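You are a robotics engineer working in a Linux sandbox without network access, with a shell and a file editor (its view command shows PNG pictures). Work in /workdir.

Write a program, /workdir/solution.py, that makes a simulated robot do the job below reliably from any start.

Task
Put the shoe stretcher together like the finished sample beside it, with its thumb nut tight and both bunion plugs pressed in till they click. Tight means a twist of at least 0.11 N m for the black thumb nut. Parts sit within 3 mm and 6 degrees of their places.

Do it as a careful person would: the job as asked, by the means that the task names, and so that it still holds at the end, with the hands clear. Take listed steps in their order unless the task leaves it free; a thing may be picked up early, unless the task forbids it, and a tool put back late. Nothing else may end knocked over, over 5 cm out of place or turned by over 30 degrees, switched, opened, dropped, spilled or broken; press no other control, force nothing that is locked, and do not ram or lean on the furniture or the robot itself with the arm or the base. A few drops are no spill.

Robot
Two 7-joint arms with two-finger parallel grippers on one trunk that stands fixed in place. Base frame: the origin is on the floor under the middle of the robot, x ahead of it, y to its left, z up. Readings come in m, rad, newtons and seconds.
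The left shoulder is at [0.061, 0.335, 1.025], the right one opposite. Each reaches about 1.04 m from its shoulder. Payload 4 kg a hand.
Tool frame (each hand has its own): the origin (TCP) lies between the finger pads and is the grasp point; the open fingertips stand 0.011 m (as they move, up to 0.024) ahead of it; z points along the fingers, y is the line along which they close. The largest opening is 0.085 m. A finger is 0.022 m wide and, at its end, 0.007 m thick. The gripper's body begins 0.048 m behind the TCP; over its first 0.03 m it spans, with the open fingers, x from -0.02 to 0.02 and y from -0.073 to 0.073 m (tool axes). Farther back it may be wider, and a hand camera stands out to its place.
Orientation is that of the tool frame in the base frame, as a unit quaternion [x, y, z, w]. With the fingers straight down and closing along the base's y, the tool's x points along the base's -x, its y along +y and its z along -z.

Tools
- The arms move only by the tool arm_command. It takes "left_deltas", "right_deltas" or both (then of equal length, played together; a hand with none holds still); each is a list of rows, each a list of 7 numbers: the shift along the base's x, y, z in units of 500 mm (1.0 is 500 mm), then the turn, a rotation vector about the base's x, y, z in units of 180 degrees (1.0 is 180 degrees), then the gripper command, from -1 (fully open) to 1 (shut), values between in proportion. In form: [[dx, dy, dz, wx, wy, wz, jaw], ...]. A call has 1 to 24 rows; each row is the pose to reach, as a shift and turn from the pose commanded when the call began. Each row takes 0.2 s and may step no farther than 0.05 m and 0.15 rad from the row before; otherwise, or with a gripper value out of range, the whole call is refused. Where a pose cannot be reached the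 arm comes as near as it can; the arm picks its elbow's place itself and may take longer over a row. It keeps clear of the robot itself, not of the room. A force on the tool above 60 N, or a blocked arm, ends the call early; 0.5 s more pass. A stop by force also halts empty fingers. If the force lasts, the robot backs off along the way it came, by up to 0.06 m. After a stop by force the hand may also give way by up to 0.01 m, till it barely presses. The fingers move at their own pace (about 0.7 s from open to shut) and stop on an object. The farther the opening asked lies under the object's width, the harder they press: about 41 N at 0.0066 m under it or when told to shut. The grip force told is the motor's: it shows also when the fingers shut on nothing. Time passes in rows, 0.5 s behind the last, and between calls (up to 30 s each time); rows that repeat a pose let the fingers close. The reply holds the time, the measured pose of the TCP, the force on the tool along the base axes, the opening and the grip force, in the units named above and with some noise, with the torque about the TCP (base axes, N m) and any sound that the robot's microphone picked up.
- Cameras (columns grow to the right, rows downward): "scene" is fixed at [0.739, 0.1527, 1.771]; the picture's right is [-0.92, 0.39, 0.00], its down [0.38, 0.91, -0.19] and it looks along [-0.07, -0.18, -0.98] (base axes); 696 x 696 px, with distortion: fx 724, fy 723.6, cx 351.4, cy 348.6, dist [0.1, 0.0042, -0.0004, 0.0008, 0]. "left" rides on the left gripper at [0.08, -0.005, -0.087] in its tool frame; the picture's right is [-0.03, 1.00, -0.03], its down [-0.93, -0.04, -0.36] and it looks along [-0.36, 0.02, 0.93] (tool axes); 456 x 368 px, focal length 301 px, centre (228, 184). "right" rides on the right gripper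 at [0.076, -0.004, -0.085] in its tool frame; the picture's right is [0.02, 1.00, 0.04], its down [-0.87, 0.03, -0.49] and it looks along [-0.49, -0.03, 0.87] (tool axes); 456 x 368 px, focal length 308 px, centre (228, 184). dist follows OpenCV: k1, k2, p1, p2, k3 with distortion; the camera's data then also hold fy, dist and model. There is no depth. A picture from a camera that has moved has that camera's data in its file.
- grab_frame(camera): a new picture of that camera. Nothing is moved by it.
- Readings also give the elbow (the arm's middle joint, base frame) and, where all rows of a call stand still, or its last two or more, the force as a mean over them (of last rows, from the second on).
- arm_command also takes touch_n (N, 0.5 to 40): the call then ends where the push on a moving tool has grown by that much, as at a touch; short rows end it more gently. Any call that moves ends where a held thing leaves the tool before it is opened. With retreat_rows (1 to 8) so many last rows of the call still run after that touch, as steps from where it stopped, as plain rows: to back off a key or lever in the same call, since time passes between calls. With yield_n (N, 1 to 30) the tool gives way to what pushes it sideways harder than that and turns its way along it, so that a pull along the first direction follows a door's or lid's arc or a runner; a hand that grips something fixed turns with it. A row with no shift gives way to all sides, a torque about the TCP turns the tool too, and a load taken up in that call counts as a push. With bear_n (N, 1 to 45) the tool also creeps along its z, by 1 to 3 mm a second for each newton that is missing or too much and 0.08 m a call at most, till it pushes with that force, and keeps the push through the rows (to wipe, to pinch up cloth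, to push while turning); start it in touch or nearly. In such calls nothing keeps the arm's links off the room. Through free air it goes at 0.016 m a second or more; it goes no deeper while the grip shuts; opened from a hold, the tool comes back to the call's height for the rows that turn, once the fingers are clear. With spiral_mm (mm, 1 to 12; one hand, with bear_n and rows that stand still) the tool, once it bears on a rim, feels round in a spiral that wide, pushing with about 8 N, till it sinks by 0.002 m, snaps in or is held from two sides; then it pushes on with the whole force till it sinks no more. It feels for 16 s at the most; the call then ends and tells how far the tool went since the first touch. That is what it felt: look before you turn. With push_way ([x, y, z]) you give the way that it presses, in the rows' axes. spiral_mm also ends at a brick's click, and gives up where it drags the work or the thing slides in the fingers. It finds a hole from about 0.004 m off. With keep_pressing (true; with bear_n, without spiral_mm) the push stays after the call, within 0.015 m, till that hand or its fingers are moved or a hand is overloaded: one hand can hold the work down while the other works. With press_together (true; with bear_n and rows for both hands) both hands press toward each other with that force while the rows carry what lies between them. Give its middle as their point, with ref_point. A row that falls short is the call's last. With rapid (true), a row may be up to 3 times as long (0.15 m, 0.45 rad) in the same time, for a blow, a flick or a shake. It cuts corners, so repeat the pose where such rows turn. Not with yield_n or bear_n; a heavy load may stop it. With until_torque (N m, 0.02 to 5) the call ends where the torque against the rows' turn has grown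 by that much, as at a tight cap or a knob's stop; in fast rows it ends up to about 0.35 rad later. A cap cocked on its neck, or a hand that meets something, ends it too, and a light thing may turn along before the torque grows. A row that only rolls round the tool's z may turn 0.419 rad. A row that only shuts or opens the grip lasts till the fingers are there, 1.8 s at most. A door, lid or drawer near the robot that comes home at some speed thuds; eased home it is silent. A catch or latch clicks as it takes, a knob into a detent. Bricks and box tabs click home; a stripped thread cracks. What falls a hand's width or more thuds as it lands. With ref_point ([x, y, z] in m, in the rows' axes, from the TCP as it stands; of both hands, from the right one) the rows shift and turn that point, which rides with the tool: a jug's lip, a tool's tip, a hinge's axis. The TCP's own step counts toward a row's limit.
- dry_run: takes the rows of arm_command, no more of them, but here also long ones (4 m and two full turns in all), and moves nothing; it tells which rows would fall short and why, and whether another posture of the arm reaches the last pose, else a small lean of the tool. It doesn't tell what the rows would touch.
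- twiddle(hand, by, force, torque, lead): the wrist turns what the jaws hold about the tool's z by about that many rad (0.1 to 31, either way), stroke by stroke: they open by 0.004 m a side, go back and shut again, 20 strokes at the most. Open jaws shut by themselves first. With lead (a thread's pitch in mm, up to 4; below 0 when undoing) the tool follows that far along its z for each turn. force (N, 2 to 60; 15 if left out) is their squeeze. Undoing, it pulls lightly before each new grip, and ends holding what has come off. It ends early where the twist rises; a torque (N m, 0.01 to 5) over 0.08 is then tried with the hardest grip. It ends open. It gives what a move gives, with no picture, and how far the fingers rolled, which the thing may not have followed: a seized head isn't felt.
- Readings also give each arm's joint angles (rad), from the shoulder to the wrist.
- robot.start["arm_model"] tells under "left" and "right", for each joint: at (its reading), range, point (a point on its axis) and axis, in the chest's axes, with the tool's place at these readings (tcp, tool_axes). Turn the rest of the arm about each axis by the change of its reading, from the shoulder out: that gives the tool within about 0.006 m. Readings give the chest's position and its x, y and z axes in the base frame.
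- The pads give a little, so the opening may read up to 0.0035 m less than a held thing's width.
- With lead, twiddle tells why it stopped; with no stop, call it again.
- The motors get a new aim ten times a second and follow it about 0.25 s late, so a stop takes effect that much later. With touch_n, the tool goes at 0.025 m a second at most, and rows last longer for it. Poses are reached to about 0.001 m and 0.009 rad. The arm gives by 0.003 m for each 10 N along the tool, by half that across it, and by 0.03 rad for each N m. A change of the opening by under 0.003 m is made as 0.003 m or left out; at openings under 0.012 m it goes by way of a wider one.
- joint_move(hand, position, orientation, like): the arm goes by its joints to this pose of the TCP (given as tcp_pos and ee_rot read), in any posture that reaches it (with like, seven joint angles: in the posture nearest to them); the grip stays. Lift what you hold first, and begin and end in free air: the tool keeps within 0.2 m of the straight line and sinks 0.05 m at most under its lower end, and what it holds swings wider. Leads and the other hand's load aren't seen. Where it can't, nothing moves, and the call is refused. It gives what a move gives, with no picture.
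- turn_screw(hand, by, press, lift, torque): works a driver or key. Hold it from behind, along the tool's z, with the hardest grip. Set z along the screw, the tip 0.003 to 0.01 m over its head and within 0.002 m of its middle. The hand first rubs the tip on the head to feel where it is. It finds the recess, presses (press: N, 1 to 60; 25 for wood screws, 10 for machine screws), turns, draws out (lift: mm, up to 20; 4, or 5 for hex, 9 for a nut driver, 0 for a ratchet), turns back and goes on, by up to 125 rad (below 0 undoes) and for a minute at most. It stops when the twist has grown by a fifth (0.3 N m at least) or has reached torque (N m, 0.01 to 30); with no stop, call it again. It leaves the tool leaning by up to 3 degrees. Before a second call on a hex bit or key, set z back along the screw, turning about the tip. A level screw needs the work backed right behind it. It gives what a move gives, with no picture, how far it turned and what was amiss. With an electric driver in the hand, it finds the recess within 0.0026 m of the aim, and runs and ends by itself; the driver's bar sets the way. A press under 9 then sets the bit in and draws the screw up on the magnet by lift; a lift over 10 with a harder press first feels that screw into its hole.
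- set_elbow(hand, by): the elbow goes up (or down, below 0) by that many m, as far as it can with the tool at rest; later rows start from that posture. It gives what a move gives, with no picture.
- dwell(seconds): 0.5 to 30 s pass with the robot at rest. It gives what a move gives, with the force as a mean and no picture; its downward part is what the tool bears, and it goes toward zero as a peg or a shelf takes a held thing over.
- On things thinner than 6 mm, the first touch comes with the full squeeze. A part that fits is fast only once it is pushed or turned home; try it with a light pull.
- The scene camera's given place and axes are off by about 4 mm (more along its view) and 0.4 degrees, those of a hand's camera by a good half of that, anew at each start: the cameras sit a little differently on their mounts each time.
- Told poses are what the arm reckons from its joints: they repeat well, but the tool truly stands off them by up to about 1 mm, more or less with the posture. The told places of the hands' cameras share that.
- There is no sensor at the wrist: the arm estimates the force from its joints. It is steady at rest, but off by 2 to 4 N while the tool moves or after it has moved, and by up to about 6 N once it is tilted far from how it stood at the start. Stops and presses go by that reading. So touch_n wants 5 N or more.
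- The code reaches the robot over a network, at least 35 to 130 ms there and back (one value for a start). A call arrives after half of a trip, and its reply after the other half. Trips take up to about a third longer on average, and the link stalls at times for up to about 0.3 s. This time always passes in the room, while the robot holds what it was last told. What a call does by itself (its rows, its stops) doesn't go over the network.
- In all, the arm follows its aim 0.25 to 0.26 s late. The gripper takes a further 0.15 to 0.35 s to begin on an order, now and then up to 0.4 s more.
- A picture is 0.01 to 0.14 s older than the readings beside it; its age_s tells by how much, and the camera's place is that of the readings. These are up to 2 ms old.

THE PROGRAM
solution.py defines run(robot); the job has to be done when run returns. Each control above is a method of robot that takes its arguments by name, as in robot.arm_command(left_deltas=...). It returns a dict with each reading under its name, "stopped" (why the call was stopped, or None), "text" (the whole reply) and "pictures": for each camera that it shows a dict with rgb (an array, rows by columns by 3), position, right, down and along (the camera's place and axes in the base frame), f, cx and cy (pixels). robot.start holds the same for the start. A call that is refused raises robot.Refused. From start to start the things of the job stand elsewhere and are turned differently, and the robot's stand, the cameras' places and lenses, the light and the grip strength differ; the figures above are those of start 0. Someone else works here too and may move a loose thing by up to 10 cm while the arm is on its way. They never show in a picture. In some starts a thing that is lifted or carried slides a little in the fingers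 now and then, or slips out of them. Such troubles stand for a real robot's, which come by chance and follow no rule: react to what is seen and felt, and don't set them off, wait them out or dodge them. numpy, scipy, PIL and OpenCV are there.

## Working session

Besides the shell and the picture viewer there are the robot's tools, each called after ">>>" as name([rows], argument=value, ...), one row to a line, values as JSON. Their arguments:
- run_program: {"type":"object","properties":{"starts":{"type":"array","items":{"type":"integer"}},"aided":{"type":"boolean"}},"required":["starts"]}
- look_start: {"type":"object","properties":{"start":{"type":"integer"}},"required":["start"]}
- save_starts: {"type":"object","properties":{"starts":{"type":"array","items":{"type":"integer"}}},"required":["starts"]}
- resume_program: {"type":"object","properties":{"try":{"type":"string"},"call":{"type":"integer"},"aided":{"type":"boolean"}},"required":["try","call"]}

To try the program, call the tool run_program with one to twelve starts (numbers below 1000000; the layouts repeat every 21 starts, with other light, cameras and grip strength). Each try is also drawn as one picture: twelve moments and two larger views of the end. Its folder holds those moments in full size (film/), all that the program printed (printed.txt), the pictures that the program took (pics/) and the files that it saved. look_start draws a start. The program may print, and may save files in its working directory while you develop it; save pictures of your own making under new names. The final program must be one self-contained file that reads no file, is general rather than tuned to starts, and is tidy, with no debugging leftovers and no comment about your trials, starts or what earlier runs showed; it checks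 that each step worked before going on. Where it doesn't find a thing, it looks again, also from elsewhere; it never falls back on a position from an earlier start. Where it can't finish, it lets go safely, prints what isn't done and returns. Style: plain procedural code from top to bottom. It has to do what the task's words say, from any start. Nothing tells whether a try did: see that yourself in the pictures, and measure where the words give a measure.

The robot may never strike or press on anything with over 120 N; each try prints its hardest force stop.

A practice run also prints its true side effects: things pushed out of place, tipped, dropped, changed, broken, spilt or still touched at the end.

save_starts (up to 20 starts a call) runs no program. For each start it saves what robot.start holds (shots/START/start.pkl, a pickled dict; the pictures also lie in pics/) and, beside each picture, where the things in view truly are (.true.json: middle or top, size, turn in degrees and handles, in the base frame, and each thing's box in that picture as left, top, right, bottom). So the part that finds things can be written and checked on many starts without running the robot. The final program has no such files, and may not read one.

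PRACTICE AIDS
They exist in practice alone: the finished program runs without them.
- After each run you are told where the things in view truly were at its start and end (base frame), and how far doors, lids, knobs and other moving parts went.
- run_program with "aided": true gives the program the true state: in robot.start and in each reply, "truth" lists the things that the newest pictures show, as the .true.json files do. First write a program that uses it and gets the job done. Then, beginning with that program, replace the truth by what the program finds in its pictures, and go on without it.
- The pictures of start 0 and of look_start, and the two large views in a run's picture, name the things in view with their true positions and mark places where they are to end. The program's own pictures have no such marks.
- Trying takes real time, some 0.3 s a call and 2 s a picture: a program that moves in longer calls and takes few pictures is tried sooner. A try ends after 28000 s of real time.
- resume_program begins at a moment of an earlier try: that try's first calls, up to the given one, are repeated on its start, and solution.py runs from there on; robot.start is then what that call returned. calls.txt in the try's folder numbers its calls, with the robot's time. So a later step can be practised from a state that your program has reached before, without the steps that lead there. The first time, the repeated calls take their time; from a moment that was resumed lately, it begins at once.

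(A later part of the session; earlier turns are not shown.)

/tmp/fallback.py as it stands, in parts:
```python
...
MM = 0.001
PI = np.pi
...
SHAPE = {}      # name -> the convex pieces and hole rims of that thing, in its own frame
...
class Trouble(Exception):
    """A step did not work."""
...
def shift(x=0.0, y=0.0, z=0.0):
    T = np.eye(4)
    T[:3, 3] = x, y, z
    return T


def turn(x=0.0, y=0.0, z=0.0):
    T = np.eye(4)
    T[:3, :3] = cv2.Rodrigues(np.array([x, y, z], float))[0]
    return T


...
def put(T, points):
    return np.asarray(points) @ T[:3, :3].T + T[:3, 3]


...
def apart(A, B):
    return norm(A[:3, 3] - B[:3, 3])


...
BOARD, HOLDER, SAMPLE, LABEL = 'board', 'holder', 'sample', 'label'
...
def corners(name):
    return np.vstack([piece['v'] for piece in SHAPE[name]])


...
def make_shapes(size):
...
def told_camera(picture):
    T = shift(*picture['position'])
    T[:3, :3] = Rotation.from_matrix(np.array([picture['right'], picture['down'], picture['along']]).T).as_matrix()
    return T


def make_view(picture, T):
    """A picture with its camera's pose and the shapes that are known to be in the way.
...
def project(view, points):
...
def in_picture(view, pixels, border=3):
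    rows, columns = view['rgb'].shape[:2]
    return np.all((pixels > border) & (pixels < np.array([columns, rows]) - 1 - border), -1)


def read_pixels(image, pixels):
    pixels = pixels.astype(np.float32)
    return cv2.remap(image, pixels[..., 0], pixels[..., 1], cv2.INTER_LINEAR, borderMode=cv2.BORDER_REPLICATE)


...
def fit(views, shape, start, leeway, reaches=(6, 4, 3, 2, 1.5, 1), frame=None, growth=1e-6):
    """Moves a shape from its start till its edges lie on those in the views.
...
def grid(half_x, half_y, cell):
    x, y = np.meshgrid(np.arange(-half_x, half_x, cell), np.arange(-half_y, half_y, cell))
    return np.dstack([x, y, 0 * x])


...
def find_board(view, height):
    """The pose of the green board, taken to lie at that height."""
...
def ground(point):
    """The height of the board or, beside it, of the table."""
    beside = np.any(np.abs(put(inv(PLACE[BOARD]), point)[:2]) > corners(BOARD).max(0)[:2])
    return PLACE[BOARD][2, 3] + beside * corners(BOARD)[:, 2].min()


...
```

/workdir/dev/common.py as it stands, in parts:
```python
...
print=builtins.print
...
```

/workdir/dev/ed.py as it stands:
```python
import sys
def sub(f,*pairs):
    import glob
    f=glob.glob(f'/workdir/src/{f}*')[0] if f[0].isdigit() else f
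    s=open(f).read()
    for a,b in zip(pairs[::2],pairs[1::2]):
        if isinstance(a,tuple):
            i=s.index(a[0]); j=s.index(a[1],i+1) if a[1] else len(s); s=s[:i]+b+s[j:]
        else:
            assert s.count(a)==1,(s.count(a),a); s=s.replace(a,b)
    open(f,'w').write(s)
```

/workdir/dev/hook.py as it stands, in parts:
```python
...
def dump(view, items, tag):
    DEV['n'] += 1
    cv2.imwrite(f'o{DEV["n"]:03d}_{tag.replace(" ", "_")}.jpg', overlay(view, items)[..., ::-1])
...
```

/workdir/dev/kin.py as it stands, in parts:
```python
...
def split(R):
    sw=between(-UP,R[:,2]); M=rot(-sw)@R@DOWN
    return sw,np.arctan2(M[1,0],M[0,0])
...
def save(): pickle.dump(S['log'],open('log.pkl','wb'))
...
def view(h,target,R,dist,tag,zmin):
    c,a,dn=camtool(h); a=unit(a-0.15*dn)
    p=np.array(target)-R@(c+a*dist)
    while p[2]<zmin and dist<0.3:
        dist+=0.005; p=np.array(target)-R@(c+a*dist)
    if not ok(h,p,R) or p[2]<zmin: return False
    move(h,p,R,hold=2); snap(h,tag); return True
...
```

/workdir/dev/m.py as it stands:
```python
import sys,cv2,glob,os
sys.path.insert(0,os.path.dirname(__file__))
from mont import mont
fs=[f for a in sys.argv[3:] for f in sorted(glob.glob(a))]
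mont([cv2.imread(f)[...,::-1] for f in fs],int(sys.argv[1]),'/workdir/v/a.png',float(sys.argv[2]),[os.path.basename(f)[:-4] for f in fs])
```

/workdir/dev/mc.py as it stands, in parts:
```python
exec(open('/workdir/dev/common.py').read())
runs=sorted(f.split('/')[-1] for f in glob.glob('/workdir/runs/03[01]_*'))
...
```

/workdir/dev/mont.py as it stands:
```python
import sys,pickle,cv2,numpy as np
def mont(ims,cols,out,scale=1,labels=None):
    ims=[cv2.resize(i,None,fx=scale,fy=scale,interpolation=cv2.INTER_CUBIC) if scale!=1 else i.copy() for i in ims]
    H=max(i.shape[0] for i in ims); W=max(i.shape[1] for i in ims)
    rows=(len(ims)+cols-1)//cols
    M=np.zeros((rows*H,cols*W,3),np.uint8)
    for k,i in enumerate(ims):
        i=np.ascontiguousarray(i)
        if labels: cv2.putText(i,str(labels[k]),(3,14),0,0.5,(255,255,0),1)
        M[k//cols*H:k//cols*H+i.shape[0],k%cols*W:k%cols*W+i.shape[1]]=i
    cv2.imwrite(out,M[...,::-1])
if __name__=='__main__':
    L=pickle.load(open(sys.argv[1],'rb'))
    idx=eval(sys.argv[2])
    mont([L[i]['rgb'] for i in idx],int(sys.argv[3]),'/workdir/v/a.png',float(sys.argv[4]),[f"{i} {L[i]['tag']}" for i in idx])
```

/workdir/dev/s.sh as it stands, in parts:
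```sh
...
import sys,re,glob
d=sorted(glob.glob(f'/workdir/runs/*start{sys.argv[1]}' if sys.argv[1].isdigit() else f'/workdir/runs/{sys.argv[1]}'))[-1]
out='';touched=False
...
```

>>> run_program(starts=[750001,750002,750003,750004,750005,750006,750007,750008,750009,750010,750011,750012])

```text
start 750001: the program ran to its end; ended at 1359 s after 705 calls; force stops 0; side effects: none; picture: runs/047_start750001/film.png
truly, at the start (base frame, m): stretcher spindle middle [0.697, -0.071, 0.754], turned -100.0 degrees; long toe block middle [0.596, -0.347, 0.742], turned 91.0 degrees; short toe block middle [0.707, -0.338, 0.742], turned -107.0 degrees; brass bridge plate middle [0.587, 0.072, 0.727], turned 173.0 degrees; heel block middle [0.595, 0.165, 0.747], turned 100.0 degrees; black thumb nut middle [0.536, 0.042, 0.729], turned -32.0 degrees; white bunion plug middle [0.571, -0.075, 0.73], turned -60.0 degrees; white bunion plug middle [0.496, -0.199, 0.719], turned 106.0 degrees; stretcher work board middle [0.686, -0.066, 0.722], turned -95.0 degrees; finished sample stretcher middle [0.82, 0.113, 0.755], turned -95.0 degrees
truly, at the end (base frame, m): stretcher spindle middle [0.698, -0.07, 0.754], turned -100.0 degrees; long toe block middle [0.703, -0.183, 0.746], turned -100.0 degrees; short toe block middle [0.656, -0.17, 0.746], turned -100.0 degrees; brass bridge plate middle [0.688, -0.13, 0.77], turned 80.0 degrees; heel block middle [0.708, -0.009, 0.747], turned -100.0 degrees; black thumb nut middle [0.687, -0.13, 0.781], turned 53.0 degrees; white bunion plug middle [0.699, -0.189, 0.757], turned -151.0 degrees; white bunion plug middle [0.656, -0.182, 0.757], turned -113.0 degrees
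truly, parts that move: white left trainer tongue turns from 0 (shut) to 150 (open) degrees: 146.7 at the start, 146.7 to 146.7 on the way, 146.7 at the end
The long toe block is in its place.
The short toe block is in its place.
The heel block is in its place.
The bridge plate is in its place.
The thumb nut is in its place.
The thumb nut stands a twist of 0.30 N m.
The first plug has clicked home.
The second plug has clicked home.
The shoe stretcher is put together.

start 750002: the program ran to its end; ended at 1645 s after 882 calls; force stops 0; side effects: none; picture: runs/047_start750002/film.png
truly, at the start (base frame, m): stretcher spindle middle [0.686, 0.087, 0.768], turned -69.0 degrees; long toe block middle [0.637, -0.16, 0.756], turned 33.0 degrees; short toe block middle [0.755, -0.165, 0.756], turned -166.0 degrees; brass bridge plate middle [0.551, 0.247, 0.74], turned -21.0 degrees; heel block middle [0.68, 0.433, 0.761], turned -138.0 degrees; black thumb nut middle [0.532, 0.172, 0.743], turned -61.0 degrees; white bunion plug middle [0.548, 0.029, 0.744], turned -36.0 degrees; white bunion plug middle [0.534, -0.036, 0.744], turned 12.0 degrees; stretcher work board middle [0.686, 0.127, 0.735], turned -88.0 degrees; finished sample stretcher middle [0.801, 0.326, 0.769], turned -88.0 degrees
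truly, at the end (base frame, m): stretcher spindle middle [0.637, 0.003, 0.768], turned -98.0 degrees; long toe block middle [0.646, -0.113, 0.76], turned -98.0 degrees; short toe block middle [0.598, -0.101, 0.76], turned -98.0 degrees; brass bridge plate middle [0.629, -0.059, 0.785], turned 82.0 degrees; heel block middle [0.646, 0.065, 0.761], turned -98.0 degrees; black thumb nut middle [0.628, -0.059, 0.796], turned 77.0 degrees; white bunion plug middle [0.598, -0.113, 0.77], turned -115.0 degrees; white bunion plug middle [0.642, -0.119, 0.771], turned -132.0 degrees
truly, parts that move: white left trainer tongue turns from 0 (shut) to 150 (open) degrees: 133.8 at the start, 133.8 to 133.8 on the way, 133.8 at the end
long toe block: something is in the way under the long toe block
clearing the right hand: something is in the way under the long toe block
The long toe block is in its place.
The short toe block is in its place.
The heel block is in its place.
The bridge plate is in its place.
The thumb nut is in its place.
The thumb nut stands a twist of 0.24 N m.
The first plug has clicked home.
The second plug has clicked home.
The shoe stretcher is put together.

start 750003: the program ran to its end; ended at 1371 s after 770 calls; force stops 0; side effects: none; picture: runs/047_start750003/film.png
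truly, at the start (base frame, m): stretcher spindle middle [0.731, -0.046, 0.761], turned -97.0 degrees; long toe block middle [0.752, -0.35, 0.748], turned 42.0 degrees; short toe block middle [0.624, -0.3, 0.748], turned -69.0 degrees; brass bridge plate middle [0.62, 0.111, 0.732], turned 12.0 degrees; heel block middle [0.688, 0.219, 0.753], turned -180.0 degrees; black thumb nut middle [0.635, -0.073, 0.734], turned -48.0 degrees; white bunion plug middle [0.532, -0.074, 0.724], turned 78.0 degrees; white bunion plug middle [0.546, -0.183, 0.735], turned 41.0 degrees; stretcher work board middle [0.721, -0.043, 0.727], turned -93.0 degrees; finished sample stretcher middle [0.856, 0.148, 0.762], turned -93.0 degrees
truly, at the end (base frame, m): stretcher spindle middle [0.733, -0.046, 0.761], turned -96.0 degrees; long toe block middle [0.745, -0.164, 0.752], turned -97.0 degrees; short toe block middle [0.696, -0.153, 0.752], turned -97.0 degrees; brass bridge plate middle [0.726, -0.109, 0.777], turned -96.0 degrees; heel block middle [0.739, 0.017, 0.753], turned -96.0 degrees; black thumb nut middle [0.726, -0.109, 0.788], turned -85.0 degrees; white bunion plug middle [0.697, -0.165, 0.763], turned -109.0 degrees; white bunion plug middle [0.742, -0.17, 0.763], turned -167.0 degrees
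truly, parts that move: white left trainer tongue turns from 0 (shut) to 150 (open) degrees: 110.9 at the start, 110.9 to 110.9 on the way, 110.9 at the end
The long toe block is in its place.
short toe block: the short toe block has slipped out of the right hand
The short toe block is in its place.
The heel block is in its place.
The bridge plate is in its place.
thumb nut: the thumb nut has slipped out of the right hand
The thumb nut is in its place.
The thumb nut stands a twist of 0.45 N m.
The first plug has clicked home.
The second plug has clicked home.
The shoe stretcher is put together.

start 750004: the program ran to its end; ended at 1405 s after 772 calls; force stops 0; side effects: none; picture: runs/047_start750004/film.png
truly, at the start (base frame, m): stretcher spindle middle [0.699, 0.021, 0.754], turned -85.0 degrees; long toe block middle [0.654, -0.255, 0.742], turned -165.0 degrees; short toe block middle [0.777, -0.234, 0.742], turned -63.0 degrees; brass bridge plate middle [0.563, 0.169, 0.727], turned 177.0 degrees; heel block middle [0.525, 0.111, 0.747], turned 122.0 degrees; black thumb nut middle [0.542, -0.032, 0.729], turned 46.0 degrees; white bunion plug middle [0.609, -0.02, 0.73], turned 35.0 degrees; white bunion plug middle [0.508, -0.071, 0.719], turned 17.0 degrees; stretcher work board middle [0.687, 0.022, 0.722], turned -86.0 degrees; finished sample stretcher middle [0.795, 0.221, 0.756], turned -86.0 degrees
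truly, at the end (base frame, m): stretcher spindle middle [0.68, -0.089, 0.754], turned -90.0 degrees; long toe block middle [0.704, -0.201, 0.746], turned -90.0 degrees; short toe block middle [0.655, -0.196, 0.746], turned -90.0 degrees; brass bridge plate middle [0.68, -0.151, 0.77], turned 90.0 degrees; heel block middle [0.68, -0.027, 0.747], turned -90.0 degrees; black thumb nut middle [0.68, -0.151, 0.781], turned -163.0 degrees; white bunion plug middle [0.701, -0.207, 0.757], turned -48.0 degrees; white bunion plug middle [0.658, -0.208, 0.757], turned 147.0 degrees
truly, parts that move: white left trainer tongue turns from 0 (shut) to 150 (open) degrees: 130.7 at the start, 130.7 to 130.7 on the way, 130.7 at the end
The long toe block is in its place.
The short toe block is in its place.
The heel block is in its place.
The bridge plate is in its place.
The thumb nut is in its place.
The thumb nut stands a twist of 0.24 N m.
The first plug has clicked home.
The second plug has clicked home.
The shoe stretcher is put together.

start 750005: the program ran to its end; ended at 1460 s after 746 calls; force stops 0; side effects: none; picture: runs/047_start750005/film.png
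truly, at the start (base frame, m): stretcher spindle middle [0.713, -0.03, 0.769], turned -78.0 degrees; long toe block middle [0.742, -0.344, 0.757], turned -155.0 degrees; short toe block middle [0.608, -0.314, 0.757], turned 105.0 degrees; brass bridge plate middle [0.604, 0.127, 0.74], turned -161.0 degrees; heel block middle [0.719, 0.192, 0.762], turned 166.0 degrees; black thumb nut middle [0.541, -0.008, 0.743], turned 149.0 degrees; white bunion plug middle [0.617, -0.065, 0.744], turned 135.0 degrees; white bunion plug middle [0.533, -0.216, 0.744], turned -28.0 degrees
truly, at the end (base frame, m): stretcher spindle middle [0.677, -0.09, 0.769], turned -88.0 degrees; long toe block middle [0.706, -0.206, 0.761], turned -88.0 degrees; short toe block middle [0.656, -0.203, 0.761], turned -88.0 degrees; brass bridge plate middle [0.679, -0.155, 0.786], turned 92.0 degrees; heel block middle [0.675, -0.027, 0.762], turned -88.0 degrees; black thumb nut middle [0.679, -0.154, 0.797], turned -86.0 degrees; white bunion plug middle [0.658, -0.215, 0.773], turned -135.0 degrees; white bunion plug middle [0.704, -0.213, 0.772], turned -173.0 degrees
truly, parts that move: white left trainer tongue turns from 0 (shut) to 150 (open) degrees: 132.3 at the start, 132.3 to 132.3 on the way, 132.3 at the end
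The long toe block is in its place.
The short toe block is in its place.
The heel block is in its place.
The bridge plate is in its place.
The thumb nut is in its place.
The thumb nut stands a twist of 0.35 N m.
The first plug has clicked home.
The second plug has clicked home.
The shoe stretcher is put together.

start 750006: the program ran to its end; ended at 154 s after 63 calls; force stops 0; side effects: none; picture: runs/047_start750006/film.png
truly, at the start (base frame, m): stretcher spindle middle [0.668, -0.046, 0.76], turned -93.0 degrees; long toe block middle [0.581, -0.292, 0.748], turned -104.0 degrees; short toe block middle [0.696, -0.297, 0.748], turned 85.0 degrees; brass bridge plate middle [0.537, 0.145, 0.732], turned -30.0 degrees; heel block middle [0.629, 0.269, 0.752], turned -27.0 degrees; black thumb nut middle [0.593, 0.015, 0.734], turned -89.0 degrees; white bunion plug middle [0.473, -0.056, 0.724], turned 55.0 degrees; white bunion plug middle [0.488, -0.17, 0.735], turned -169.0 degrees; stretcher work board middle [0.66, -0.003, 0.727], turned -94.0 degrees; finished sample stretcher middle [0.793, 0.181, 0.761], turned -94.0 degrees
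truly, at the end (base frame, m): stretcher spindle middle [0.668, -0.046, 0.76], turned -93.0 degrees; long toe block middle [0.581, -0.292, 0.748], turned -104.0 degrees; short toe block middle [0.696, -0.297, 0.748], turned 85.0 degrees; brass bridge plate middle [0.537, 0.145, 0.732], turned -30.0 degrees; heel block middle [0.629, 0.269, 0.752], turned -27.0 degrees; black thumb nut middle [0.593, 0.015, 0.734], turned -89.0 degrees; white bunion plug middle [0.473, -0.056, 0.724], turned 55.0 degrees; white bunion plug middle [0.488, -0.17, 0.735], turned -169.0 degrees
survey: the board is not to be seen
survey: the board is not to be seen
survey: the board is not to be seen
survey: the board is not to be seen
survey: the board is not to be seen
survey: the board is not to be seen
survey: the board is not to be seen
survey: the board is not to be seen
survey: the board is not to be seen
survey: the board is not to be seen
survey: the board is not to be seen
survey: the board is not to be seen
Not done: survey, long toe block, short toe block, heel block, bridge plate, thumb nut, tightening, first plug, second plug

start 750007: the program ran to its end; ended at 1479 s after 798 calls; force stops 0; side effects: none; picture: runs/047_start750007/film.png
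truly, at the start (base frame, m): stretcher spindle middle [0.684, 0.067, 0.764], turned -98.0 degrees; long toe block middle [0.652, -0.172, 0.752], turned 91.0 degrees; short toe block middle [0.751, -0.179, 0.752], turned 45.0 degrees; brass bridge plate middle [0.57, 0.198, 0.737], turned 179.0 degrees; heel block middle [0.587, 0.4, 0.757], turned 94.0 degrees; black thumb nut middle [0.529, 0.113, 0.739], turned -75.0 degrees; white bunion plug middle [0.6, 0.044, 0.74], turned -79.0 degrees; white bunion plug middle [0.552, -0.02, 0.74], turned 139.0 degrees; stretcher work board middle [0.693, 0.083, 0.732], turned -86.0 degrees; finished sample stretcher middle [0.799, 0.279, 0.765], turned -86.0 degrees
truly, at the end (base frame, m): stretcher spindle middle [0.688, 0.068, 0.764], turned -97.0 degrees; long toe block middle [0.698, -0.044, 0.756], turned -97.0 degrees; short toe block middle [0.651, -0.034, 0.756], turned -97.0 degrees; brass bridge plate middle [0.68, 0.008, 0.78], turned -98.0 degrees; heel block middle [0.695, 0.127, 0.757], turned -97.0 degrees; black thumb nut middle [0.68, 0.007, 0.791], turned 172.0 degrees; white bunion plug middle [0.652, -0.046, 0.766], turned -137.0 degrees; white bunion plug middle [0.695, -0.051, 0.767], turned -45.0 degrees
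truly, parts that move: white left trainer tongue turns from 0 (shut) to 150 (open) degrees: 108.6 at the start, 108.6 to 108.6 on the way, 108.6 at the end
The long toe block is in its place.
The short toe block is in its place.
heel block: the heel block is not where it seemed to be
The heel block is in its place.
The bridge plate is in its place.
The thumb nut is in its place.
The thumb nut stands a twist of 0.29 N m.
The first plug has clicked home.
The second plug has clicked home.
The shoe stretcher is put together.

start 750008: the program ran to its end; ended at 1359 s after 708 calls; force stops 0; side effects: none; picture: runs/047_start750008/film.png
truly, at the start (base frame, m): stretcher spindle middle [0.678, 0.003, 0.756], turned -92.0 degrees; long toe block middle [0.76, -0.278, 0.744], turned -53.0 degrees; short toe block middle [0.648, -0.242, 0.744], turned 134.0 degrees; brass bridge plate middle [0.552, 0.156, 0.728], turned 168.0 degrees; heel block middle [0.594, 0.046, 0.749], turned -16.0 degrees; black thumb nut middle [0.518, -0.001, 0.73], turned 4.0 degrees; white bunion plug middle [0.547, -0.076, 0.731], turned 90.0 degrees; white bunion plug middle [0.552, -0.113, 0.731], turned -96.0 degrees; stretcher work board middle [0.684, 0.021, 0.723], turned -86.0 degrees
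truly, at the end (base frame, m): stretcher spindle middle [0.678, 0.003, 0.756], turned -93.0 degrees; long toe block middle [0.697, -0.111, 0.748], turned -93.0 degrees; short toe block middle [0.648, -0.104, 0.748], turned -92.0 degrees; brass bridge plate middle [0.675, -0.059, 0.772], turned 87.0 degrees; heel block middle [0.68, 0.065, 0.749], turned -92.0 degrees; black thumb nut middle [0.675, -0.06, 0.783], turned 132.0 degrees; white bunion plug middle [0.65, -0.116, 0.758], turned -149.0 degrees; white bunion plug middle [0.695, -0.118, 0.758], turned 151.0 degrees
truly, parts that move: white left trainer tongue turns from 0 (shut) to 150 (open) degrees: 108.6 at the start, 108.6 to 108.6 on the way, 108.6 at the end
The long toe block is in its place.
The short toe block is in its place.
The heel block is in its place.
The bridge plate is in its place.
The thumb nut is in its place.
The thumb nut stands a twist of 0.36 N m.
The first plug has clicked home.
The second plug has clicked home.
The shoe stretcher is put together.

start 750009: the program ran to its end; ended at 1322 s after 695 calls; force stops 0; side effects: none; picture: runs/047_start750009/film.png
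truly, at the start (base frame, m): stretcher spindle middle [0.672, 0.044, 0.772], turned -96.0 degrees; long toe block middle [0.684, -0.265, 0.761], turned 148.0 degrees; short toe block middle [0.569, -0.243, 0.761], turned 45.0 degrees; brass bridge plate middle [0.586, 0.136, 0.745], turned -36.0 degrees; heel block middle [0.672, 0.295, 0.765], turned 164.0 degrees; black thumb nut middle [0.516, 0.027, 0.748], turned 94.0 degrees; white bunion plug middle [0.522, -0.132, 0.749], turned 72.0 degrees; white bunion plug middle [0.635, -0.162, 0.749], turned -73.0 degrees; stretcher work board middle [0.67, 0.014, 0.74], turned -94.0 degrees; finished sample stretcher middle [0.801, 0.195, 0.774], turned -94.0 degrees
truly, at the end (base frame, m): stretcher spindle middle [0.67, 0.045, 0.772], turned -98.0 degrees; long toe block middle [0.679, -0.067, 0.765], turned -98.0 degrees; short toe block middle [0.633, -0.056, 0.765], turned -98.0 degrees; brass bridge plate middle [0.663, -0.015, 0.788], turned -98.0 degrees; heel block middle [0.678, 0.104, 0.765], turned -98.0 degrees; black thumb nut middle [0.662, -0.015, 0.799], turned -118.0 degrees; white bunion plug middle [0.633, -0.068, 0.775], turned -140.0 degrees; white bunion plug middle [0.676, -0.074, 0.775], turned -152.0 degrees
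truly, parts that move: white left trainer tongue turns from 0 (shut) to 150 (open) degrees: 130.6 at the start, 130.6 to 130.6 on the way, 130.6 at the end
The long toe block is in its place.
The short toe block is in its place.
The heel block is in its place.
The bridge plate is in its place.
The thumb nut is in its place.
The thumb nut stands a twist of 0.40 N m.
The first plug has clicked home.
The second plug has clicked home.
The shoe stretcher is put together.

start 750010: the program ran to its end; ended at 1469 s after 752 calls; force stops 0; side effects: none; picture: runs/047_start750010/film.png
truly, at the start (base frame, m): stretcher spindle middle [0.689, 0.086, 0.762], turned -75.0 degrees; long toe block middle [0.651, -0.169, 0.751], turned -13.0 degrees; short toe block middle [0.772, -0.161, 0.751], turned 71.0 degrees; brass bridge plate middle [0.558, 0.209, 0.735], turned -155.0 degrees; heel block middle [0.619, 0.294, 0.755], turned 11.0 degrees; black thumb nut middle [0.515, 0.165, 0.738], turned -144.0 degrees; white bunion plug middle [0.499, 0.064, 0.727], turned 30.0 degrees; white bunion plug middle [0.611, -0.033, 0.739], turned -145.0 degrees; stretcher work board middle [0.673, 0.113, 0.73], turned -84.0 degrees; finished sample stretcher middle [0.771, 0.311, 0.763], turned -84.0 degrees
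truly, at the end (base frame, m): stretcher spindle middle [0.681, -0.056, 0.762], turned -93.0 degrees; long toe block middle [0.699, -0.166, 0.754], turned -93.0 degrees; short toe block middle [0.651, -0.159, 0.754], turned -93.0 degrees; brass bridge plate middle [0.677, -0.116, 0.778], turned 87.0 degrees; heel block middle [0.684, 0.004, 0.755], turned -94.0 degrees; black thumb nut middle [0.678, -0.116, 0.789], turned -94.0 degrees; white bunion plug middle [0.653, -0.17, 0.765], turned -104.0 degrees; white bunion plug middle [0.696, -0.173, 0.765], turned -161.0 degrees
truly, parts that move: white left trainer tongue turns from 0 (shut) to 150 (open) degrees: 143.5 at the start, 143.5 to 143.5 on the way, 143.5 at the end
The long toe block is in its place.
The short toe block is in its place.
The heel block is in its place.
The bridge plate is in its place.
The thumb nut is in its place.
The thumb nut stands a twist of 0.26 N m.
The first plug has clicked home.
The second plug has clicked home.
The shoe stretcher is put together.

start 750011: the program ran to its end; ended at 1380 s after 727 calls; force stops 0; side effects: none; picture: runs/047_start750011/film.png
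truly, at the start (base frame, m): stretcher spindle middle [0.685, -0.043, 0.756], turned -106.0 degrees; long toe block middle [0.593, -0.273, 0.744], turned 124.0 degrees; short toe block middle [0.732, -0.291, 0.744], turned -88.0 degrees; brass bridge plate middle [0.56, 0.11, 0.728], turned -24.0 degrees; heel block middle [0.64, 0.237, 0.749], turned -20.0 degrees; black thumb nut middle [0.492, 0.112, 0.719], turned -175.0 degrees; white bunion plug middle [0.576, -0.031, 0.732], turned 66.0 degrees; white bunion plug middle [0.511, -0.175, 0.732], turned -157.0 degrees
truly, at the end (base frame, m): stretcher spindle middle [0.662, -0.101, 0.756], turned -93.0 degrees; long toe block middle [0.68, -0.216, 0.748], turned -93.0 degrees; short toe block middle [0.631, -0.209, 0.748], turned -93.0 degrees; brass bridge plate middle [0.659, -0.163, 0.773], turned -93.0 degrees; heel block middle [0.665, -0.039, 0.749], turned -93.0 degrees; black thumb nut middle [0.658, -0.164, 0.784], turned 153.0 degrees; white bunion plug middle [0.633, -0.221, 0.759], turned 123.0 degrees; white bunion plug middle [0.677, -0.223, 0.759], turned -8.0 degrees
truly, parts that move: white left trainer tongue turns from 0 (shut) to 150 (open) degrees: 101.8 at the start, 101.8 to 101.8 on the way, 101.8 at the end
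The long toe block is in its place.
The short toe block is in its place.
The heel block is in its place.
The bridge plate is in its place.
The thumb nut is in its place.
The thumb nut stands a twist of 0.47 N m.
The first plug has clicked home.
The second plug has clicked home.
The shoe stretcher is put together.

start 750012: the program ran to its end; ended at 1379 s after 711 calls; force stops 0; side effects: none; picture: runs/047_start750012/film.png
truly, at the start (base frame, m): stretcher spindle middle [0.684, -0.015, 0.765], turned -99.0 degrees; long toe block middle [0.618, -0.277, 0.753], turned 62.0 degrees; short toe block middle [0.746, -0.253, 0.753], turned -24.0 degrees; brass bridge plate middle [0.548, 0.14, 0.737], turned -179.0 degrees; heel block middle [0.59, 0.282, 0.758], turned -131.0 degrees; black thumb nut middle [0.508, 0.007, 0.739], turned -124.0 degrees; white bunion plug middle [0.615, -0.111, 0.74], turned -131.0 degrees; white bunion plug middle [0.521, -0.191, 0.74], turned 56.0 degrees; stretcher work board middle [0.675, 0.012, 0.732], turned -86.0 degrees; finished sample stretcher middle [0.785, 0.217, 0.766], turned -86.0 degrees
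truly, at the end (base frame, m): stretcher spindle middle [0.665, 0.092, 0.765], turned -98.0 degrees; long toe block middle [0.673, -0.025, 0.757], turned -98.0 degrees; short toe block middle [0.625, -0.014, 0.757], turned -98.0 degrees; brass bridge plate middle [0.656, 0.03, 0.782], turned -98.0 degrees; heel block middle [0.674, 0.155, 0.758], turned -99.0 degrees; black thumb nut middle [0.656, 0.029, 0.793], turned 156.0 degrees; white bunion plug middle [0.626, -0.025, 0.768], turned -27.0 degrees; white bunion plug middle [0.67, -0.031, 0.768], turned -27.0 degrees
truly, parts that move: white left trainer tongue turns from 0 (shut) to 150 (open) degrees: 139.3 at the start, 139.3 to 139.3 on the way, 139.3 at the end
The long toe block is in its place.
The short toe block is in its place.
The heel block is in its place.
The bridge plate is in its place.
The thumb nut is in its place.
The thumb nut stands a twist of 0.32 N m.
The first plug has clicked home.
The second plug has clicked home.
The shoe stretcher is put together.
```

```bash
cd /workdir && cp solution.py /tmp/fallback.py; cat src/35_find.py; ls runs/047_start750006/pics | head -12; python3 dev/m.py 1 1.0 $(ls runs/047_start750006/pics/*scene.png | sed -n 2p)
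```

```text
# ---------------------------------------------------------------- finding things in pictures

# The ranges of a material's tint, less the tint of the board.
WOOD = (0.30, -0.60, -0.35), (0.80, -0.02, 1.30)
BRASS = (0.28, -2.00, -0.60), (0.80, -0.45, 0.90)
MIRRORING_BRASS = (0.08, -2.00, -1.40), (0.45, -0.70, 0.00)     # upright brass shows the green of the board
BLACK = (0.10, 0.02, -1.60), (0.32, 0.30, 0.10)
STEEL = (0.12, 0.00, -1.60), (0.31, 0.24, 0.70)
WHITE = (0.10, -0.05, 0.35), (0.34, 0.22, 2.00)
MATERIALS = {SAMPLE: [WOOD, BRASS, STEEL], LABEL: [WHITE, STEEL], SPINDLE: [STEEL], 'long toe block': [WOOD],
             'short toe block': [WOOD], HEEL: [WOOD], HOLDER: [WOOD], BRIDGE: [BRASS, MIRRORING_BRASS], NUT: [BLACK],
             PLUGS[0]: [WHITE], PLUGS[1]: [WHITE]}


def grid(half_x, half_y, cell):
    x, y = np.meshgrid(np.arange(-half_x, half_x, cell), np.arange(-half_y, half_y, cell))
    return np.dstack([x, y, 0 * x])


def on_level(eye, points, z):
    """Where the lines of sight through the points meet that height."""
    return eye + (points - eye) * (z - eye[2]) / (points - eye)[..., 2:]


def paint(image, pixels):
    hull = cv2.convexHull(np.clip(pixels * 16, -1e6, 1e6).round().astype(np.int32))
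    cv2.fillConvexPoly(image, hull, 1.0, shift=4)


def find_board(view, height):
    """The pose of the green board, taken to lie at that height."""
    cell = 4 * MM
    points = grid(0.4, 0.8, cell) + [0.75, 0, height]
    pixels = project(view, points)
    tint, seen = cv2.blur(read_pixels(view['tint'], pixels), (3, 3)), in_picture(view, pixels)
    green = seen & (tint[..., 0] + tint[..., 1] < -0.2) & (tint[..., 0] < -0.08) & (tint[..., 1] > -0.45)
    green &= tint[..., 2] < np.percentile(tint[seen][:, 2], 45)
    for _ in range(2):
        if green.sum() < 2000:
            raise Trouble('the board is not to be seen')
        off = tint - np.median(tint[green], 0)
        green = seen & (norm(off[..., :2], axis=2) < 0.08) & (np.abs(off[..., 2]) < 0.5)
        green = cv2.morphologyEx(green.astype(np.uint8), cv2.MORPH_OPEN, np.ones((3, 3)))
        labels = cv2.connectedComponents(cv2.morphologyEx(green, cv2.MORPH_CLOSE, np.ones((7, 7))))[1]
        green = labels == 1 + np.argmax(np.bincount(labels.ravel(), minlength=2)[1:])
    box = cv2.boxPoints(cv2.minAreaRect(points[green][:, :2].astype(np.float32)))
    along = max(box[1] - box[0], box[2] - box[1], key=norm)
    rough = shift(*box.mean(0), height) @ turn(z=np.arctan2(along[1], along[0]) % PI - PI)
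    unseen = corners(BOARD)[:, 0].max() - norm(along) / 2
    starts = [rough @ shift(x) for x in np.linspace(-1, 1, 15) * (abs(unseen) + 0.012)]
    return best_fit([view], SHAPE[BOARD], starts, [0.02, 0.02, 0, 0, 0, 0.05], growth=0.02)[0]


def ground(point):
    """The height of the board or, beside it, of the table."""
    beside = np.any(np.abs(put(inv(PLACE[BOARD]), point)[:2]) > corners(BOARD).max(0)[:2])
    return PLACE[BOARD][2, 3] + beside * corners(BOARD)[:, 2].min()


def resting(name, T):
    """The thing, turned as in T, with its middle over the origin and its lowest point on z = 0."""
    T = at(T, np.zeros(3))
    v = put(T, corners(name))
    return shift(*-(v.min(0) + v.max(0))[:2] / 2, -v[:, 2].min()) @ T


def may_have_rolled(name):
    return name in STATE['tumbled'] and name in PLUGS + (NUT,)


def ways_to_lie(name):
    """Turns of a thing that its bare outline does not tell apart."""
    if name in PLUGS:
        return [turn(), turn(y=PI)] + [turn(z=a) @ turn(y=PI / 2) for a in np.arange(8) * PI / 4]
    standing = [turn(z=a) @ turn(y=PI / 2) for a in np.arange(6) * PI / 6 if name in STATE['tumbled']]
    if name == NUT:
        return [turn()] + [turn(z=a) @ turn(y=0.7) for a in np.arange(6) * PI / 3] + standing
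    if name == BRIDGE:
        return [turn()] + standing + [T @ turn(z=PI / 2) for T in standing]
    count = 8 if name == HEEL else 2 if name in TOES else 1
    return [turn(z=a) for a in np.arange(count) * 2 * PI / count]


def ways_to_tumble(name):
    """Turns that come near any way in which a fallen thing may lie."""
    steps, few = np.arange(-3, 9) * PI / 6, np.array([-1, 0, 1])
    headings, pitches, rolls = ((np.r_[0.14 * few, PI + 0.14 * few], 0.25 * few, steps) if name in TOES else
                                (steps, steps[:7], steps) if name == HEEL else
                                (steps[:6], steps[:7], 0.5 * few) if name == BRIDGE else
                                (steps, steps[3:7] if name == NUT else steps[3:10], [0]))
    return [turn(z=a) @ turn(y=b) @ turn(x=c) for a, b, c in itertools.product(headings, pitches, rolls)]


def likeness(view, name, others):
    """How much each pixel looks like the thing's material (0 to 1); what is known to be something else does not."""
    board = project(view, put(PLACE[BOARD], grid(0.35, 0.15, 0.01)))
    taken = np.zeros(view['rgb'].shape[:2], np.float32)
    for piece in others + view['cover']:
        paint(taken, project(view, piece['v']))
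    taken = cv2.dilate(taken, np.ones((3, 3)))
    bare = in_picture(view, board) & (read_pixels(taken, board) == 0)
    if bare.sum() < 20:
        return 0 * taken
    tint = view['tint'] - np.median(read_pixels(view['tint'], board)[bare], 0)
    materials = {material for part in [name] + STATE['built'] * (name == SPINDLE) for material in MATERIALS[part]}
    inside = [np.minimum(tint - low, high - tint) / [0.08, 0.1, 0.3] + 0.5 for low, high in materials]
    like = np.clip(inside, 0, 1).prod(3).max(0)
    if name in PLUGS:
        distance = (view['T'][2, 3] - PLACE[BOARD][2, 3]) / max(-view['T'][2, 2], 0.5)
        disc = cv2.getStructuringElement(cv2.MORPH_ELLIPSE, (int(0.021 * view['f'] / distance) | 1,) * 2)
        cream = tint[..., 2] - 2 * tint[..., 1] + 2 * np.minimum(tint[..., 0], 0.26)
        like *= np.clip(cv2.morphologyEx((cream * like).astype(np.float32), cv2.MORPH_TOPHAT, disc) / 0.2 - 0.4, 0, 1)
    return (like * (1 - taken)).astype(np.float32)


def template(shape, sight, half, cell):
    """Weights that ask for the shape's silhouette to be filled and for a band round it to be empty."""
    inside = np.zeros((2 * half + 1,) * 2, np.float32)
    for piece in shape:
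        paint(inside, (piece['v'][:, :2] - piece['v'][:, 2:] * sight[:2] / sight[2]) / cell + half)
    band = cv2.dilate(inside, np.ones((3, 3)), iterations=3) - inside
    return inside / inside.sum() - 0.7 * band / band.sum()


def candidates(view, name, others, count):
    """The places on the board and beside it whose colour and outline suit the thing best: (score, point, heading)."""
    shape = moved(SHAPE[name], resting(name, ways_to_lie(name)[0]))
    v = np.vstack([piece['v'] for piece in shape])
    radius, waist = norm(v[:, :2], axis=1).max(), min(v[:, 2].max() / 2, 0.02)
    cell = max(1.5 * MM, radius / 40)
    level = PLACE[BOARD] @ shift(z=waist)
    points = put(level, grid(0.63, 0.28, cell) if may_have_rolled(name) else grid(0.45, 0.24, cell))
    pixels, steep = project(view, points), unit(view['T'][:3, 3] - points)[..., 2] > 0.5 * may_have_rolled(name)
    field = read_pixels(likeness(view, name, others), pixels) * in_picture(view, pixels, 0) * steep
    headings = np.linspace(0, 2 * PI, int(radius / 1.5 / MM) if radius > 0.02 else 1, endpoint=False)
    sight = level[:3, :3].T @ view['T'][:3, 2]
    scores = np.array([cv2.filter2D(field, -1, template(moved(shape, turn(z=a) @ shift(z=-waist)), sight,
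                                                        int((radius + waist) / cell) + 4, cell)) for a in headings])
    inner, found = np.all(np.abs(put(inv(level), points)[..., :2]) < corners(BOARD).max(0)[:2], 2), []
    for best in (scores.max(0) * inner, scores.max(0) * ~inner):
        for _ in range(count):
            row, column = np.unravel_index(best.argmax(), best.shape)
            found.append((best[row, column], points[row, column], heading(level) + headings[scores[:, row, column].argmax()]))
            best[norm(points - points[row, column], axis=2) < min(1.2 * radius, 0.04)] = 0
    return [place for place in found if place[0] > (0.15 if name in STATE['tumbled'] else 0.25)]


def search(view, name, others):
    """Where the thing may lie in the view: (merit, pose), the likeliest first."""
    found = []
    for score, point, angle in candidates(view, name, others, 10 if name in PLUGS else 3):
        foot = on_level(view['T'][:3, 3], point, point[2] + ground(point) - PLACE[BOARD][2, 3])
        spot = shift(*foot[:2], ground(point)) @ turn(z=angle)
        T, share, _ = best_fit([view], SHAPE[name], [spot @ resting(name, way) for way in ways_to_lie(name)],
                               [4 * MM, 4 * MM, 0, 0, 0, 0.3], (4, 3, 2, 1.5, 1, 1), growth=STATE['size doubt'])
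        found.append((share * np.sqrt(score), T))
    return sorted(found, key=lambda result: -result[0])


000_left.json
000_left.png
000_right.json
000_right.png
000_scene.json
000_scene.png
003_left.json
003_left.png
009_right.json
009_right.png
010_scene.json
010_scene.png
```

View /workdir/v/a.png

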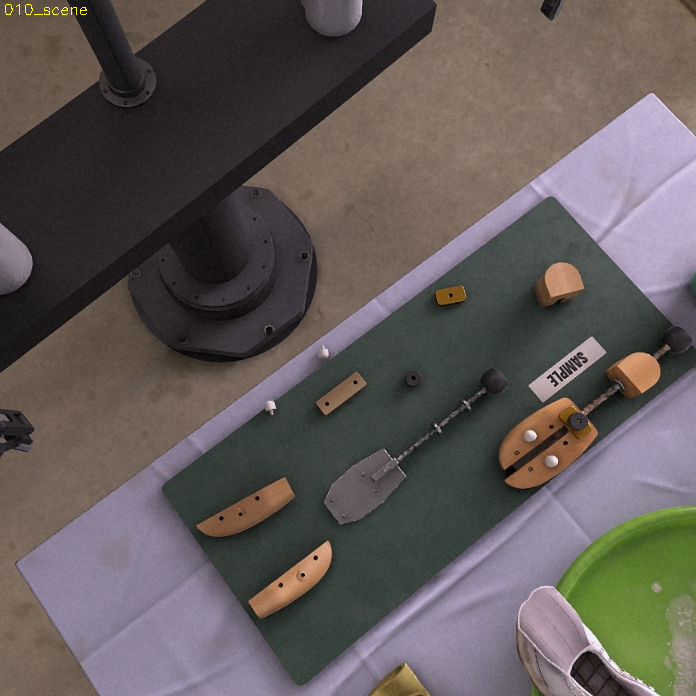

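```bash
cd /workdir && ls shots | wc -l && cat > /tmp/t3.py <<'EOF'
exec(open('/workdir/dev/common.py').read())
make_shapes(1.0)
def load(f):
    p = {k: np.array(v) if isinstance(v, list) else v for k, v in json.load(open(f[:-4] + '.json')).items()}; p['rgb'] = np.array(Image.open(f).convert('RGB')); return p
files={}
for d in sorted(glob.glob('/workdir/runs/*')):
    fs=sorted(glob.glob(d+'/pics/*_scene.png'),key=lambda f:int(f.split('/')[-1].split('_')[0]))
    if len(fs)>1 and 'start' in d: files.setdefault(d.split('start')[1],fs[1])
for d in glob.glob('/workdir/shots/*'): files.setdefault(d.split('/')[-1],d+'/pics/000_scene.png')
out={}
for s,f in files.items():
    p=load(f); v=make_view(p,told_camera(p))
    try: T=find_board(v,0.73)
    except Trouble: T=shift(0.66,-0.003,0.73)@turn(z=np.radians(-94)); print('fail',s)
    px=project(v,put(T,grid(0.35,0.15,0.01))); t=np.median(read_pixels(v['tint'],px)[in_picture(v,px)],0)
    out[s]=(f,T,t,fit([v],SHAPE[BOARD],T,[0.002,0.002,0,0,0,0.01],(3,2,1),growth=0.02)[1])
pickle.dump(out,open('/tmp/boards.pkl','wb'))
A=np.array([o[2] for o in out.values()]); print(len(A)); print(np.round(np.percentile(np.c_[A,A[:,0]+A[:,1],[o[3] for o in out.values()]],[0,1,5,50,95,99,100],axis=0),3)); print(out['750006'][2:])
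EOF
python3 /tmp/t3.py
```

```text
47
fail 750006
167
[[-0.395 -0.3    4.12  -0.562  0.278]
 [-0.346 -0.276  4.21  -0.536  0.347]
 [-0.294 -0.254  4.265 -0.495  0.52 ]
 [-0.202 -0.156  4.464 -0.349  0.873]
 [-0.116 -0.057  4.72  -0.233  0.936]
 [-0.096 -0.023  4.824 -0.19   0.947]
 [-0.084  0.001  4.923 -0.154  0.961]]
(array([-0.0998, -0.0538,  4.2624], dtype=float32), np.float64(0.5988756882761663))
```

```bash
cd /workdir && cat > /tmp/t4.py <<'EOF'
exec(open('/workdir/dev/common.py').read())
make_shapes(1.0)
def load(f):
    p = {k: np.array(v) if isinstance(v, list) else v for k, v in json.load(open(f[:-4] + '.json')).items()}; p['rgb'] = np.array(Image.open(f).convert('RGB')); return p
out=pickle.load(open('/tmp/boards.pkl','rb'))
ims=[]
for s in sorted(out,key=lambda s:out[s][3])[:10]:
    f,T,t,sh=out[s]; p=load(f); v=make_view(p,told_camera(p)); r=fit([v],SHAPE[BOARD],T,[0.02,0.02,0,0,0,0.05],growth=0.02); print(s,round(sh,2),np.round(r[1:3],3),f[-40:])
    im=p['rgb'].copy(); px=project(v,put(T,corners(BOARD)[20:]*r[2])); cv2.polylines(im,[px.round().astype(np.int32)],True,(255,0,0),1); ims.append(cv2.resize(im,None,fx=0.5,fy=0.5,interpolation=cv2.INTER_AREA))
Image.fromarray(np.vstack([np.hstack(ims[:4]),np.hstack(ims[4:8])])).save('/workdir/v/a.png')
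EOF
python3 /tmp/t4.py
```

```text
63006 0.28 [0.875 0.961] r/runs/028_start63006/pics/006_scene.png
300012 0.32 [0.905 0.96 ] /runs/030_start300012/pics/006_scene.png
300059 0.36 [0.884 1.049] /runs/030_start300059/pics/006_scene.png
42005 0.46 [0.822 0.981] r/runs/028_start42005/pics/006_scene.png
189016 0.49 [0.82  0.979] /runs/028_start189016/pics/006_scene.png
740001 0.51 [0.827 1.023] /runs/046_start740001/pics/008_scene.png
511004 0.51 [0.877 1.036] /runs/033_start511004/pics/006_scene.png
511009 0.51 [0.905 0.969] /runs/033_start511009/pics/006_scene.png
3157 0.52 [0.868 0.978] ir/runs/027_start3157/pics/008_scene.png
37 0.52 [0.888 0.965] /workdir/shots/37/pics/000_scene.png
```

View /workdir/v/a.png

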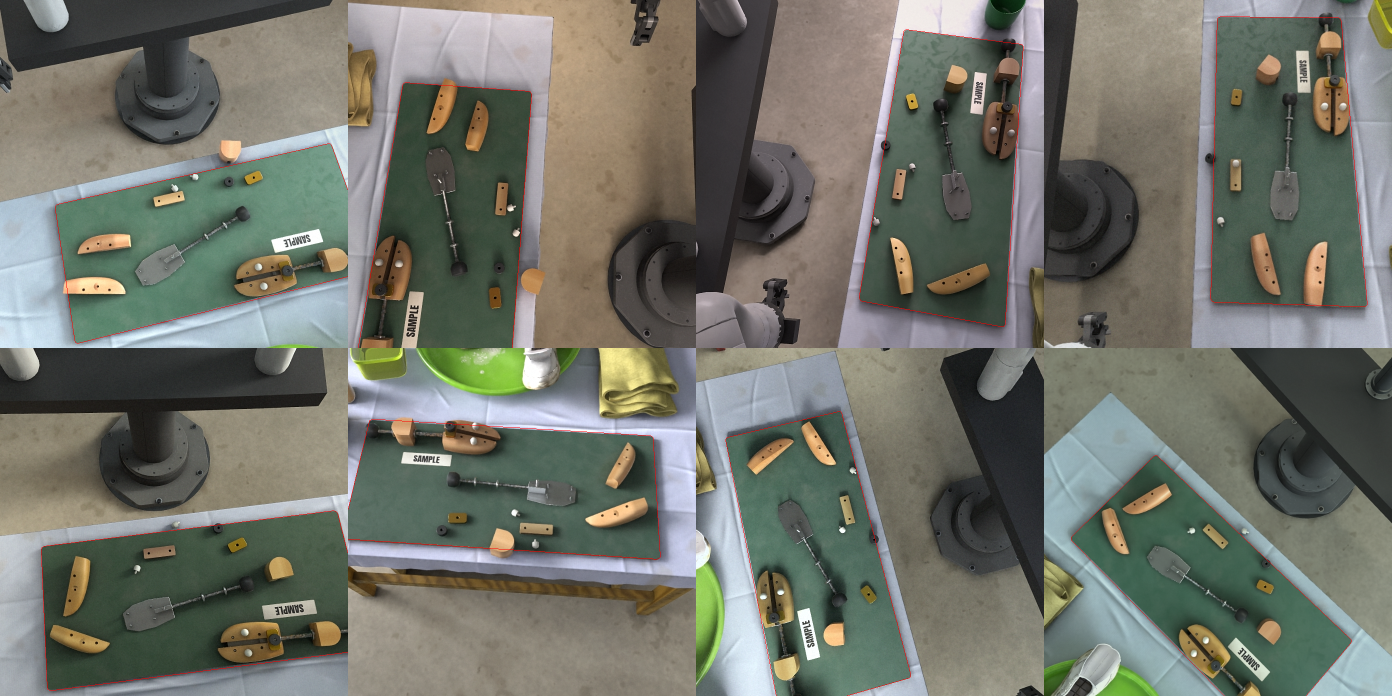

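```bash
cd /workdir && python3 - <<'EOF'
exec(open('dev/ed.py').read())
sub('35', ('def find_board(view, height):', 'def ground(point):'), '''def like_colour(tint, colour):
    off = tint - colour
    return (norm(off[..., :2], axis=-1) < 0.08) & (np.abs(off[..., 2]) < 0.5)


def plain_patches(tint, seen):
    """The largest patch of each of the commonest colours."""
    rest = seen.copy()
    for _ in range(6):
        if rest.sum() < 2000:
            return
        some = tint[rest][::rest.sum() // 500]
        patch = rest & like_colour(tint, some[like_colour(some, some[:, None]).sum(1).argmax()])
        rest &= ~patch
        for _ in range(2):
            patch = seen & like_colour(tint, np.median(tint[patch], 0)) if patch.any() else patch
            patch = cv2.morphologyEx(patch.astype(np.uint8), cv2.MORPH_OPEN, np.ones((3, 3)))
            labels = cv2.connectedComponents(cv2.morphologyEx(patch, cv2.MORPH_CLOSE, np.ones((7, 7))))[1]
            patch = labels == 1 + np.argmax(np.bincount(labels.ravel(), minlength=2)[1:])
        if patch.sum() > 2000:
            yield patch


def find_board(view, height):
    """The pose of the work board, taken to lie at that height."""
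    points, starts = grid(0.4, 0.8, 4 * MM) + [0.75, 0, height], []
    pixels = project(view, points)
    for patch in plain_patches(cv2.blur(read_pixels(view['tint'], pixels), (3, 3)), in_picture(view, pixels)):
        box = cv2.boxPoints(cv2.minAreaRect(points[patch][:, :2].astype(np.float32)))
        along = max(box[1] - box[0], box[2] - box[1], key=norm)
        rough = shift(*box.mean(0), height) @ turn(z=np.arctan2(along[1], along[0]) % PI - PI)
        unseen = corners(BOARD)[:, 0].max() - norm(along) / 2
        starts += [rough @ shift(x) for x in np.linspace(-1, 1, 15) * (abs(unseen) + 0.012)]
    if starts:
        T, share, _ = best_fit([view], SHAPE[BOARD], starts, [0.02, 0.02, 0, 0, 0, 0.05], growth=0.02)
        if share > 0.4:
            return T
    raise Trouble('the board is not to be seen')


''')
EOF
cat > /tmp/t5.py <<'EOF'
exec(open('/workdir/dev/common.py').read())
make_shapes(1.0)
def load(f):
    p = {k: np.array(v) if isinstance(v, list) else v for k, v in json.load(open(f[:-4] + '.json')).items()}; p['rgb'] = np.array(Image.open(f).convert('RGB')); return p
out=pickle.load(open('/tmp/boards.pkl','rb')); rng=np.random.default_rng(int(sys.argv[1]))
bf=best_fit; last={}
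def best_fit(views, shape, starts,*a,**k):
    R=[fit(views,shape,s,*a,**k) for s in starts]; b=max(R,key=lambda r:r[3]); last['share']=b[1]
    last['ratio']=max([r[3] for r in R if apart(r[0],b[0])>0.06]+[0])/b[3]; return b[:3]
rows=[];t0=time.time()
for s,(f,T,t,sh) in out.items():
    p=load(f)
    if int(sys.argv[1]):
        x=p['rgb'].astype(float); g=x.mean(2,keepdims=True); x=g+(x-g)*rng.uniform(0.55,1.1)
        p['rgb']=np.clip(x*np.exp(rng.normal(0,0.08,3)+rng.normal(0,0.2))+rng.normal(0,2,x.shape),0,255).astype(np.uint8)
    v=make_view(p,told_camera(p))
    try: N=find_board(v,0.73)
    except Trouble: print('fail',s); continue
    rows.append((apart(N,T)/MM,last['share'],last['ratio']))
    if apart(N,T)>4*MM: print(s,np.round(rows[-1],2))
print(np.round(np.percentile(rows,[0,1,50,99,100],axis=0),2),(time.time()-t0)/len(out))
EOF
python3 /tmp/t5.py 0 > /tmp/a.txt & python3 /tmp/t5.py 1 > /tmp/b.txt; wait; cat /tmp/a.txt /tmp/b.txt
```

```text
750006 [5.77 0.91 0.32]
[[0.   0.69 0.01]
 [0.   0.7  0.02]
 [0.   0.89 0.09]
 [0.09 0.95 0.68]
 [5.77 0.96 0.69]] 2.0006026350809427
750006 [5.75 0.91 0.36]
[[0.   0.69 0.02]
 [0.01 0.7  0.03]
 [0.06 0.89 0.1 ]
 [2.41 0.95 0.68]
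 [5.75 0.95 0.71]] 2.1114565498100784
```

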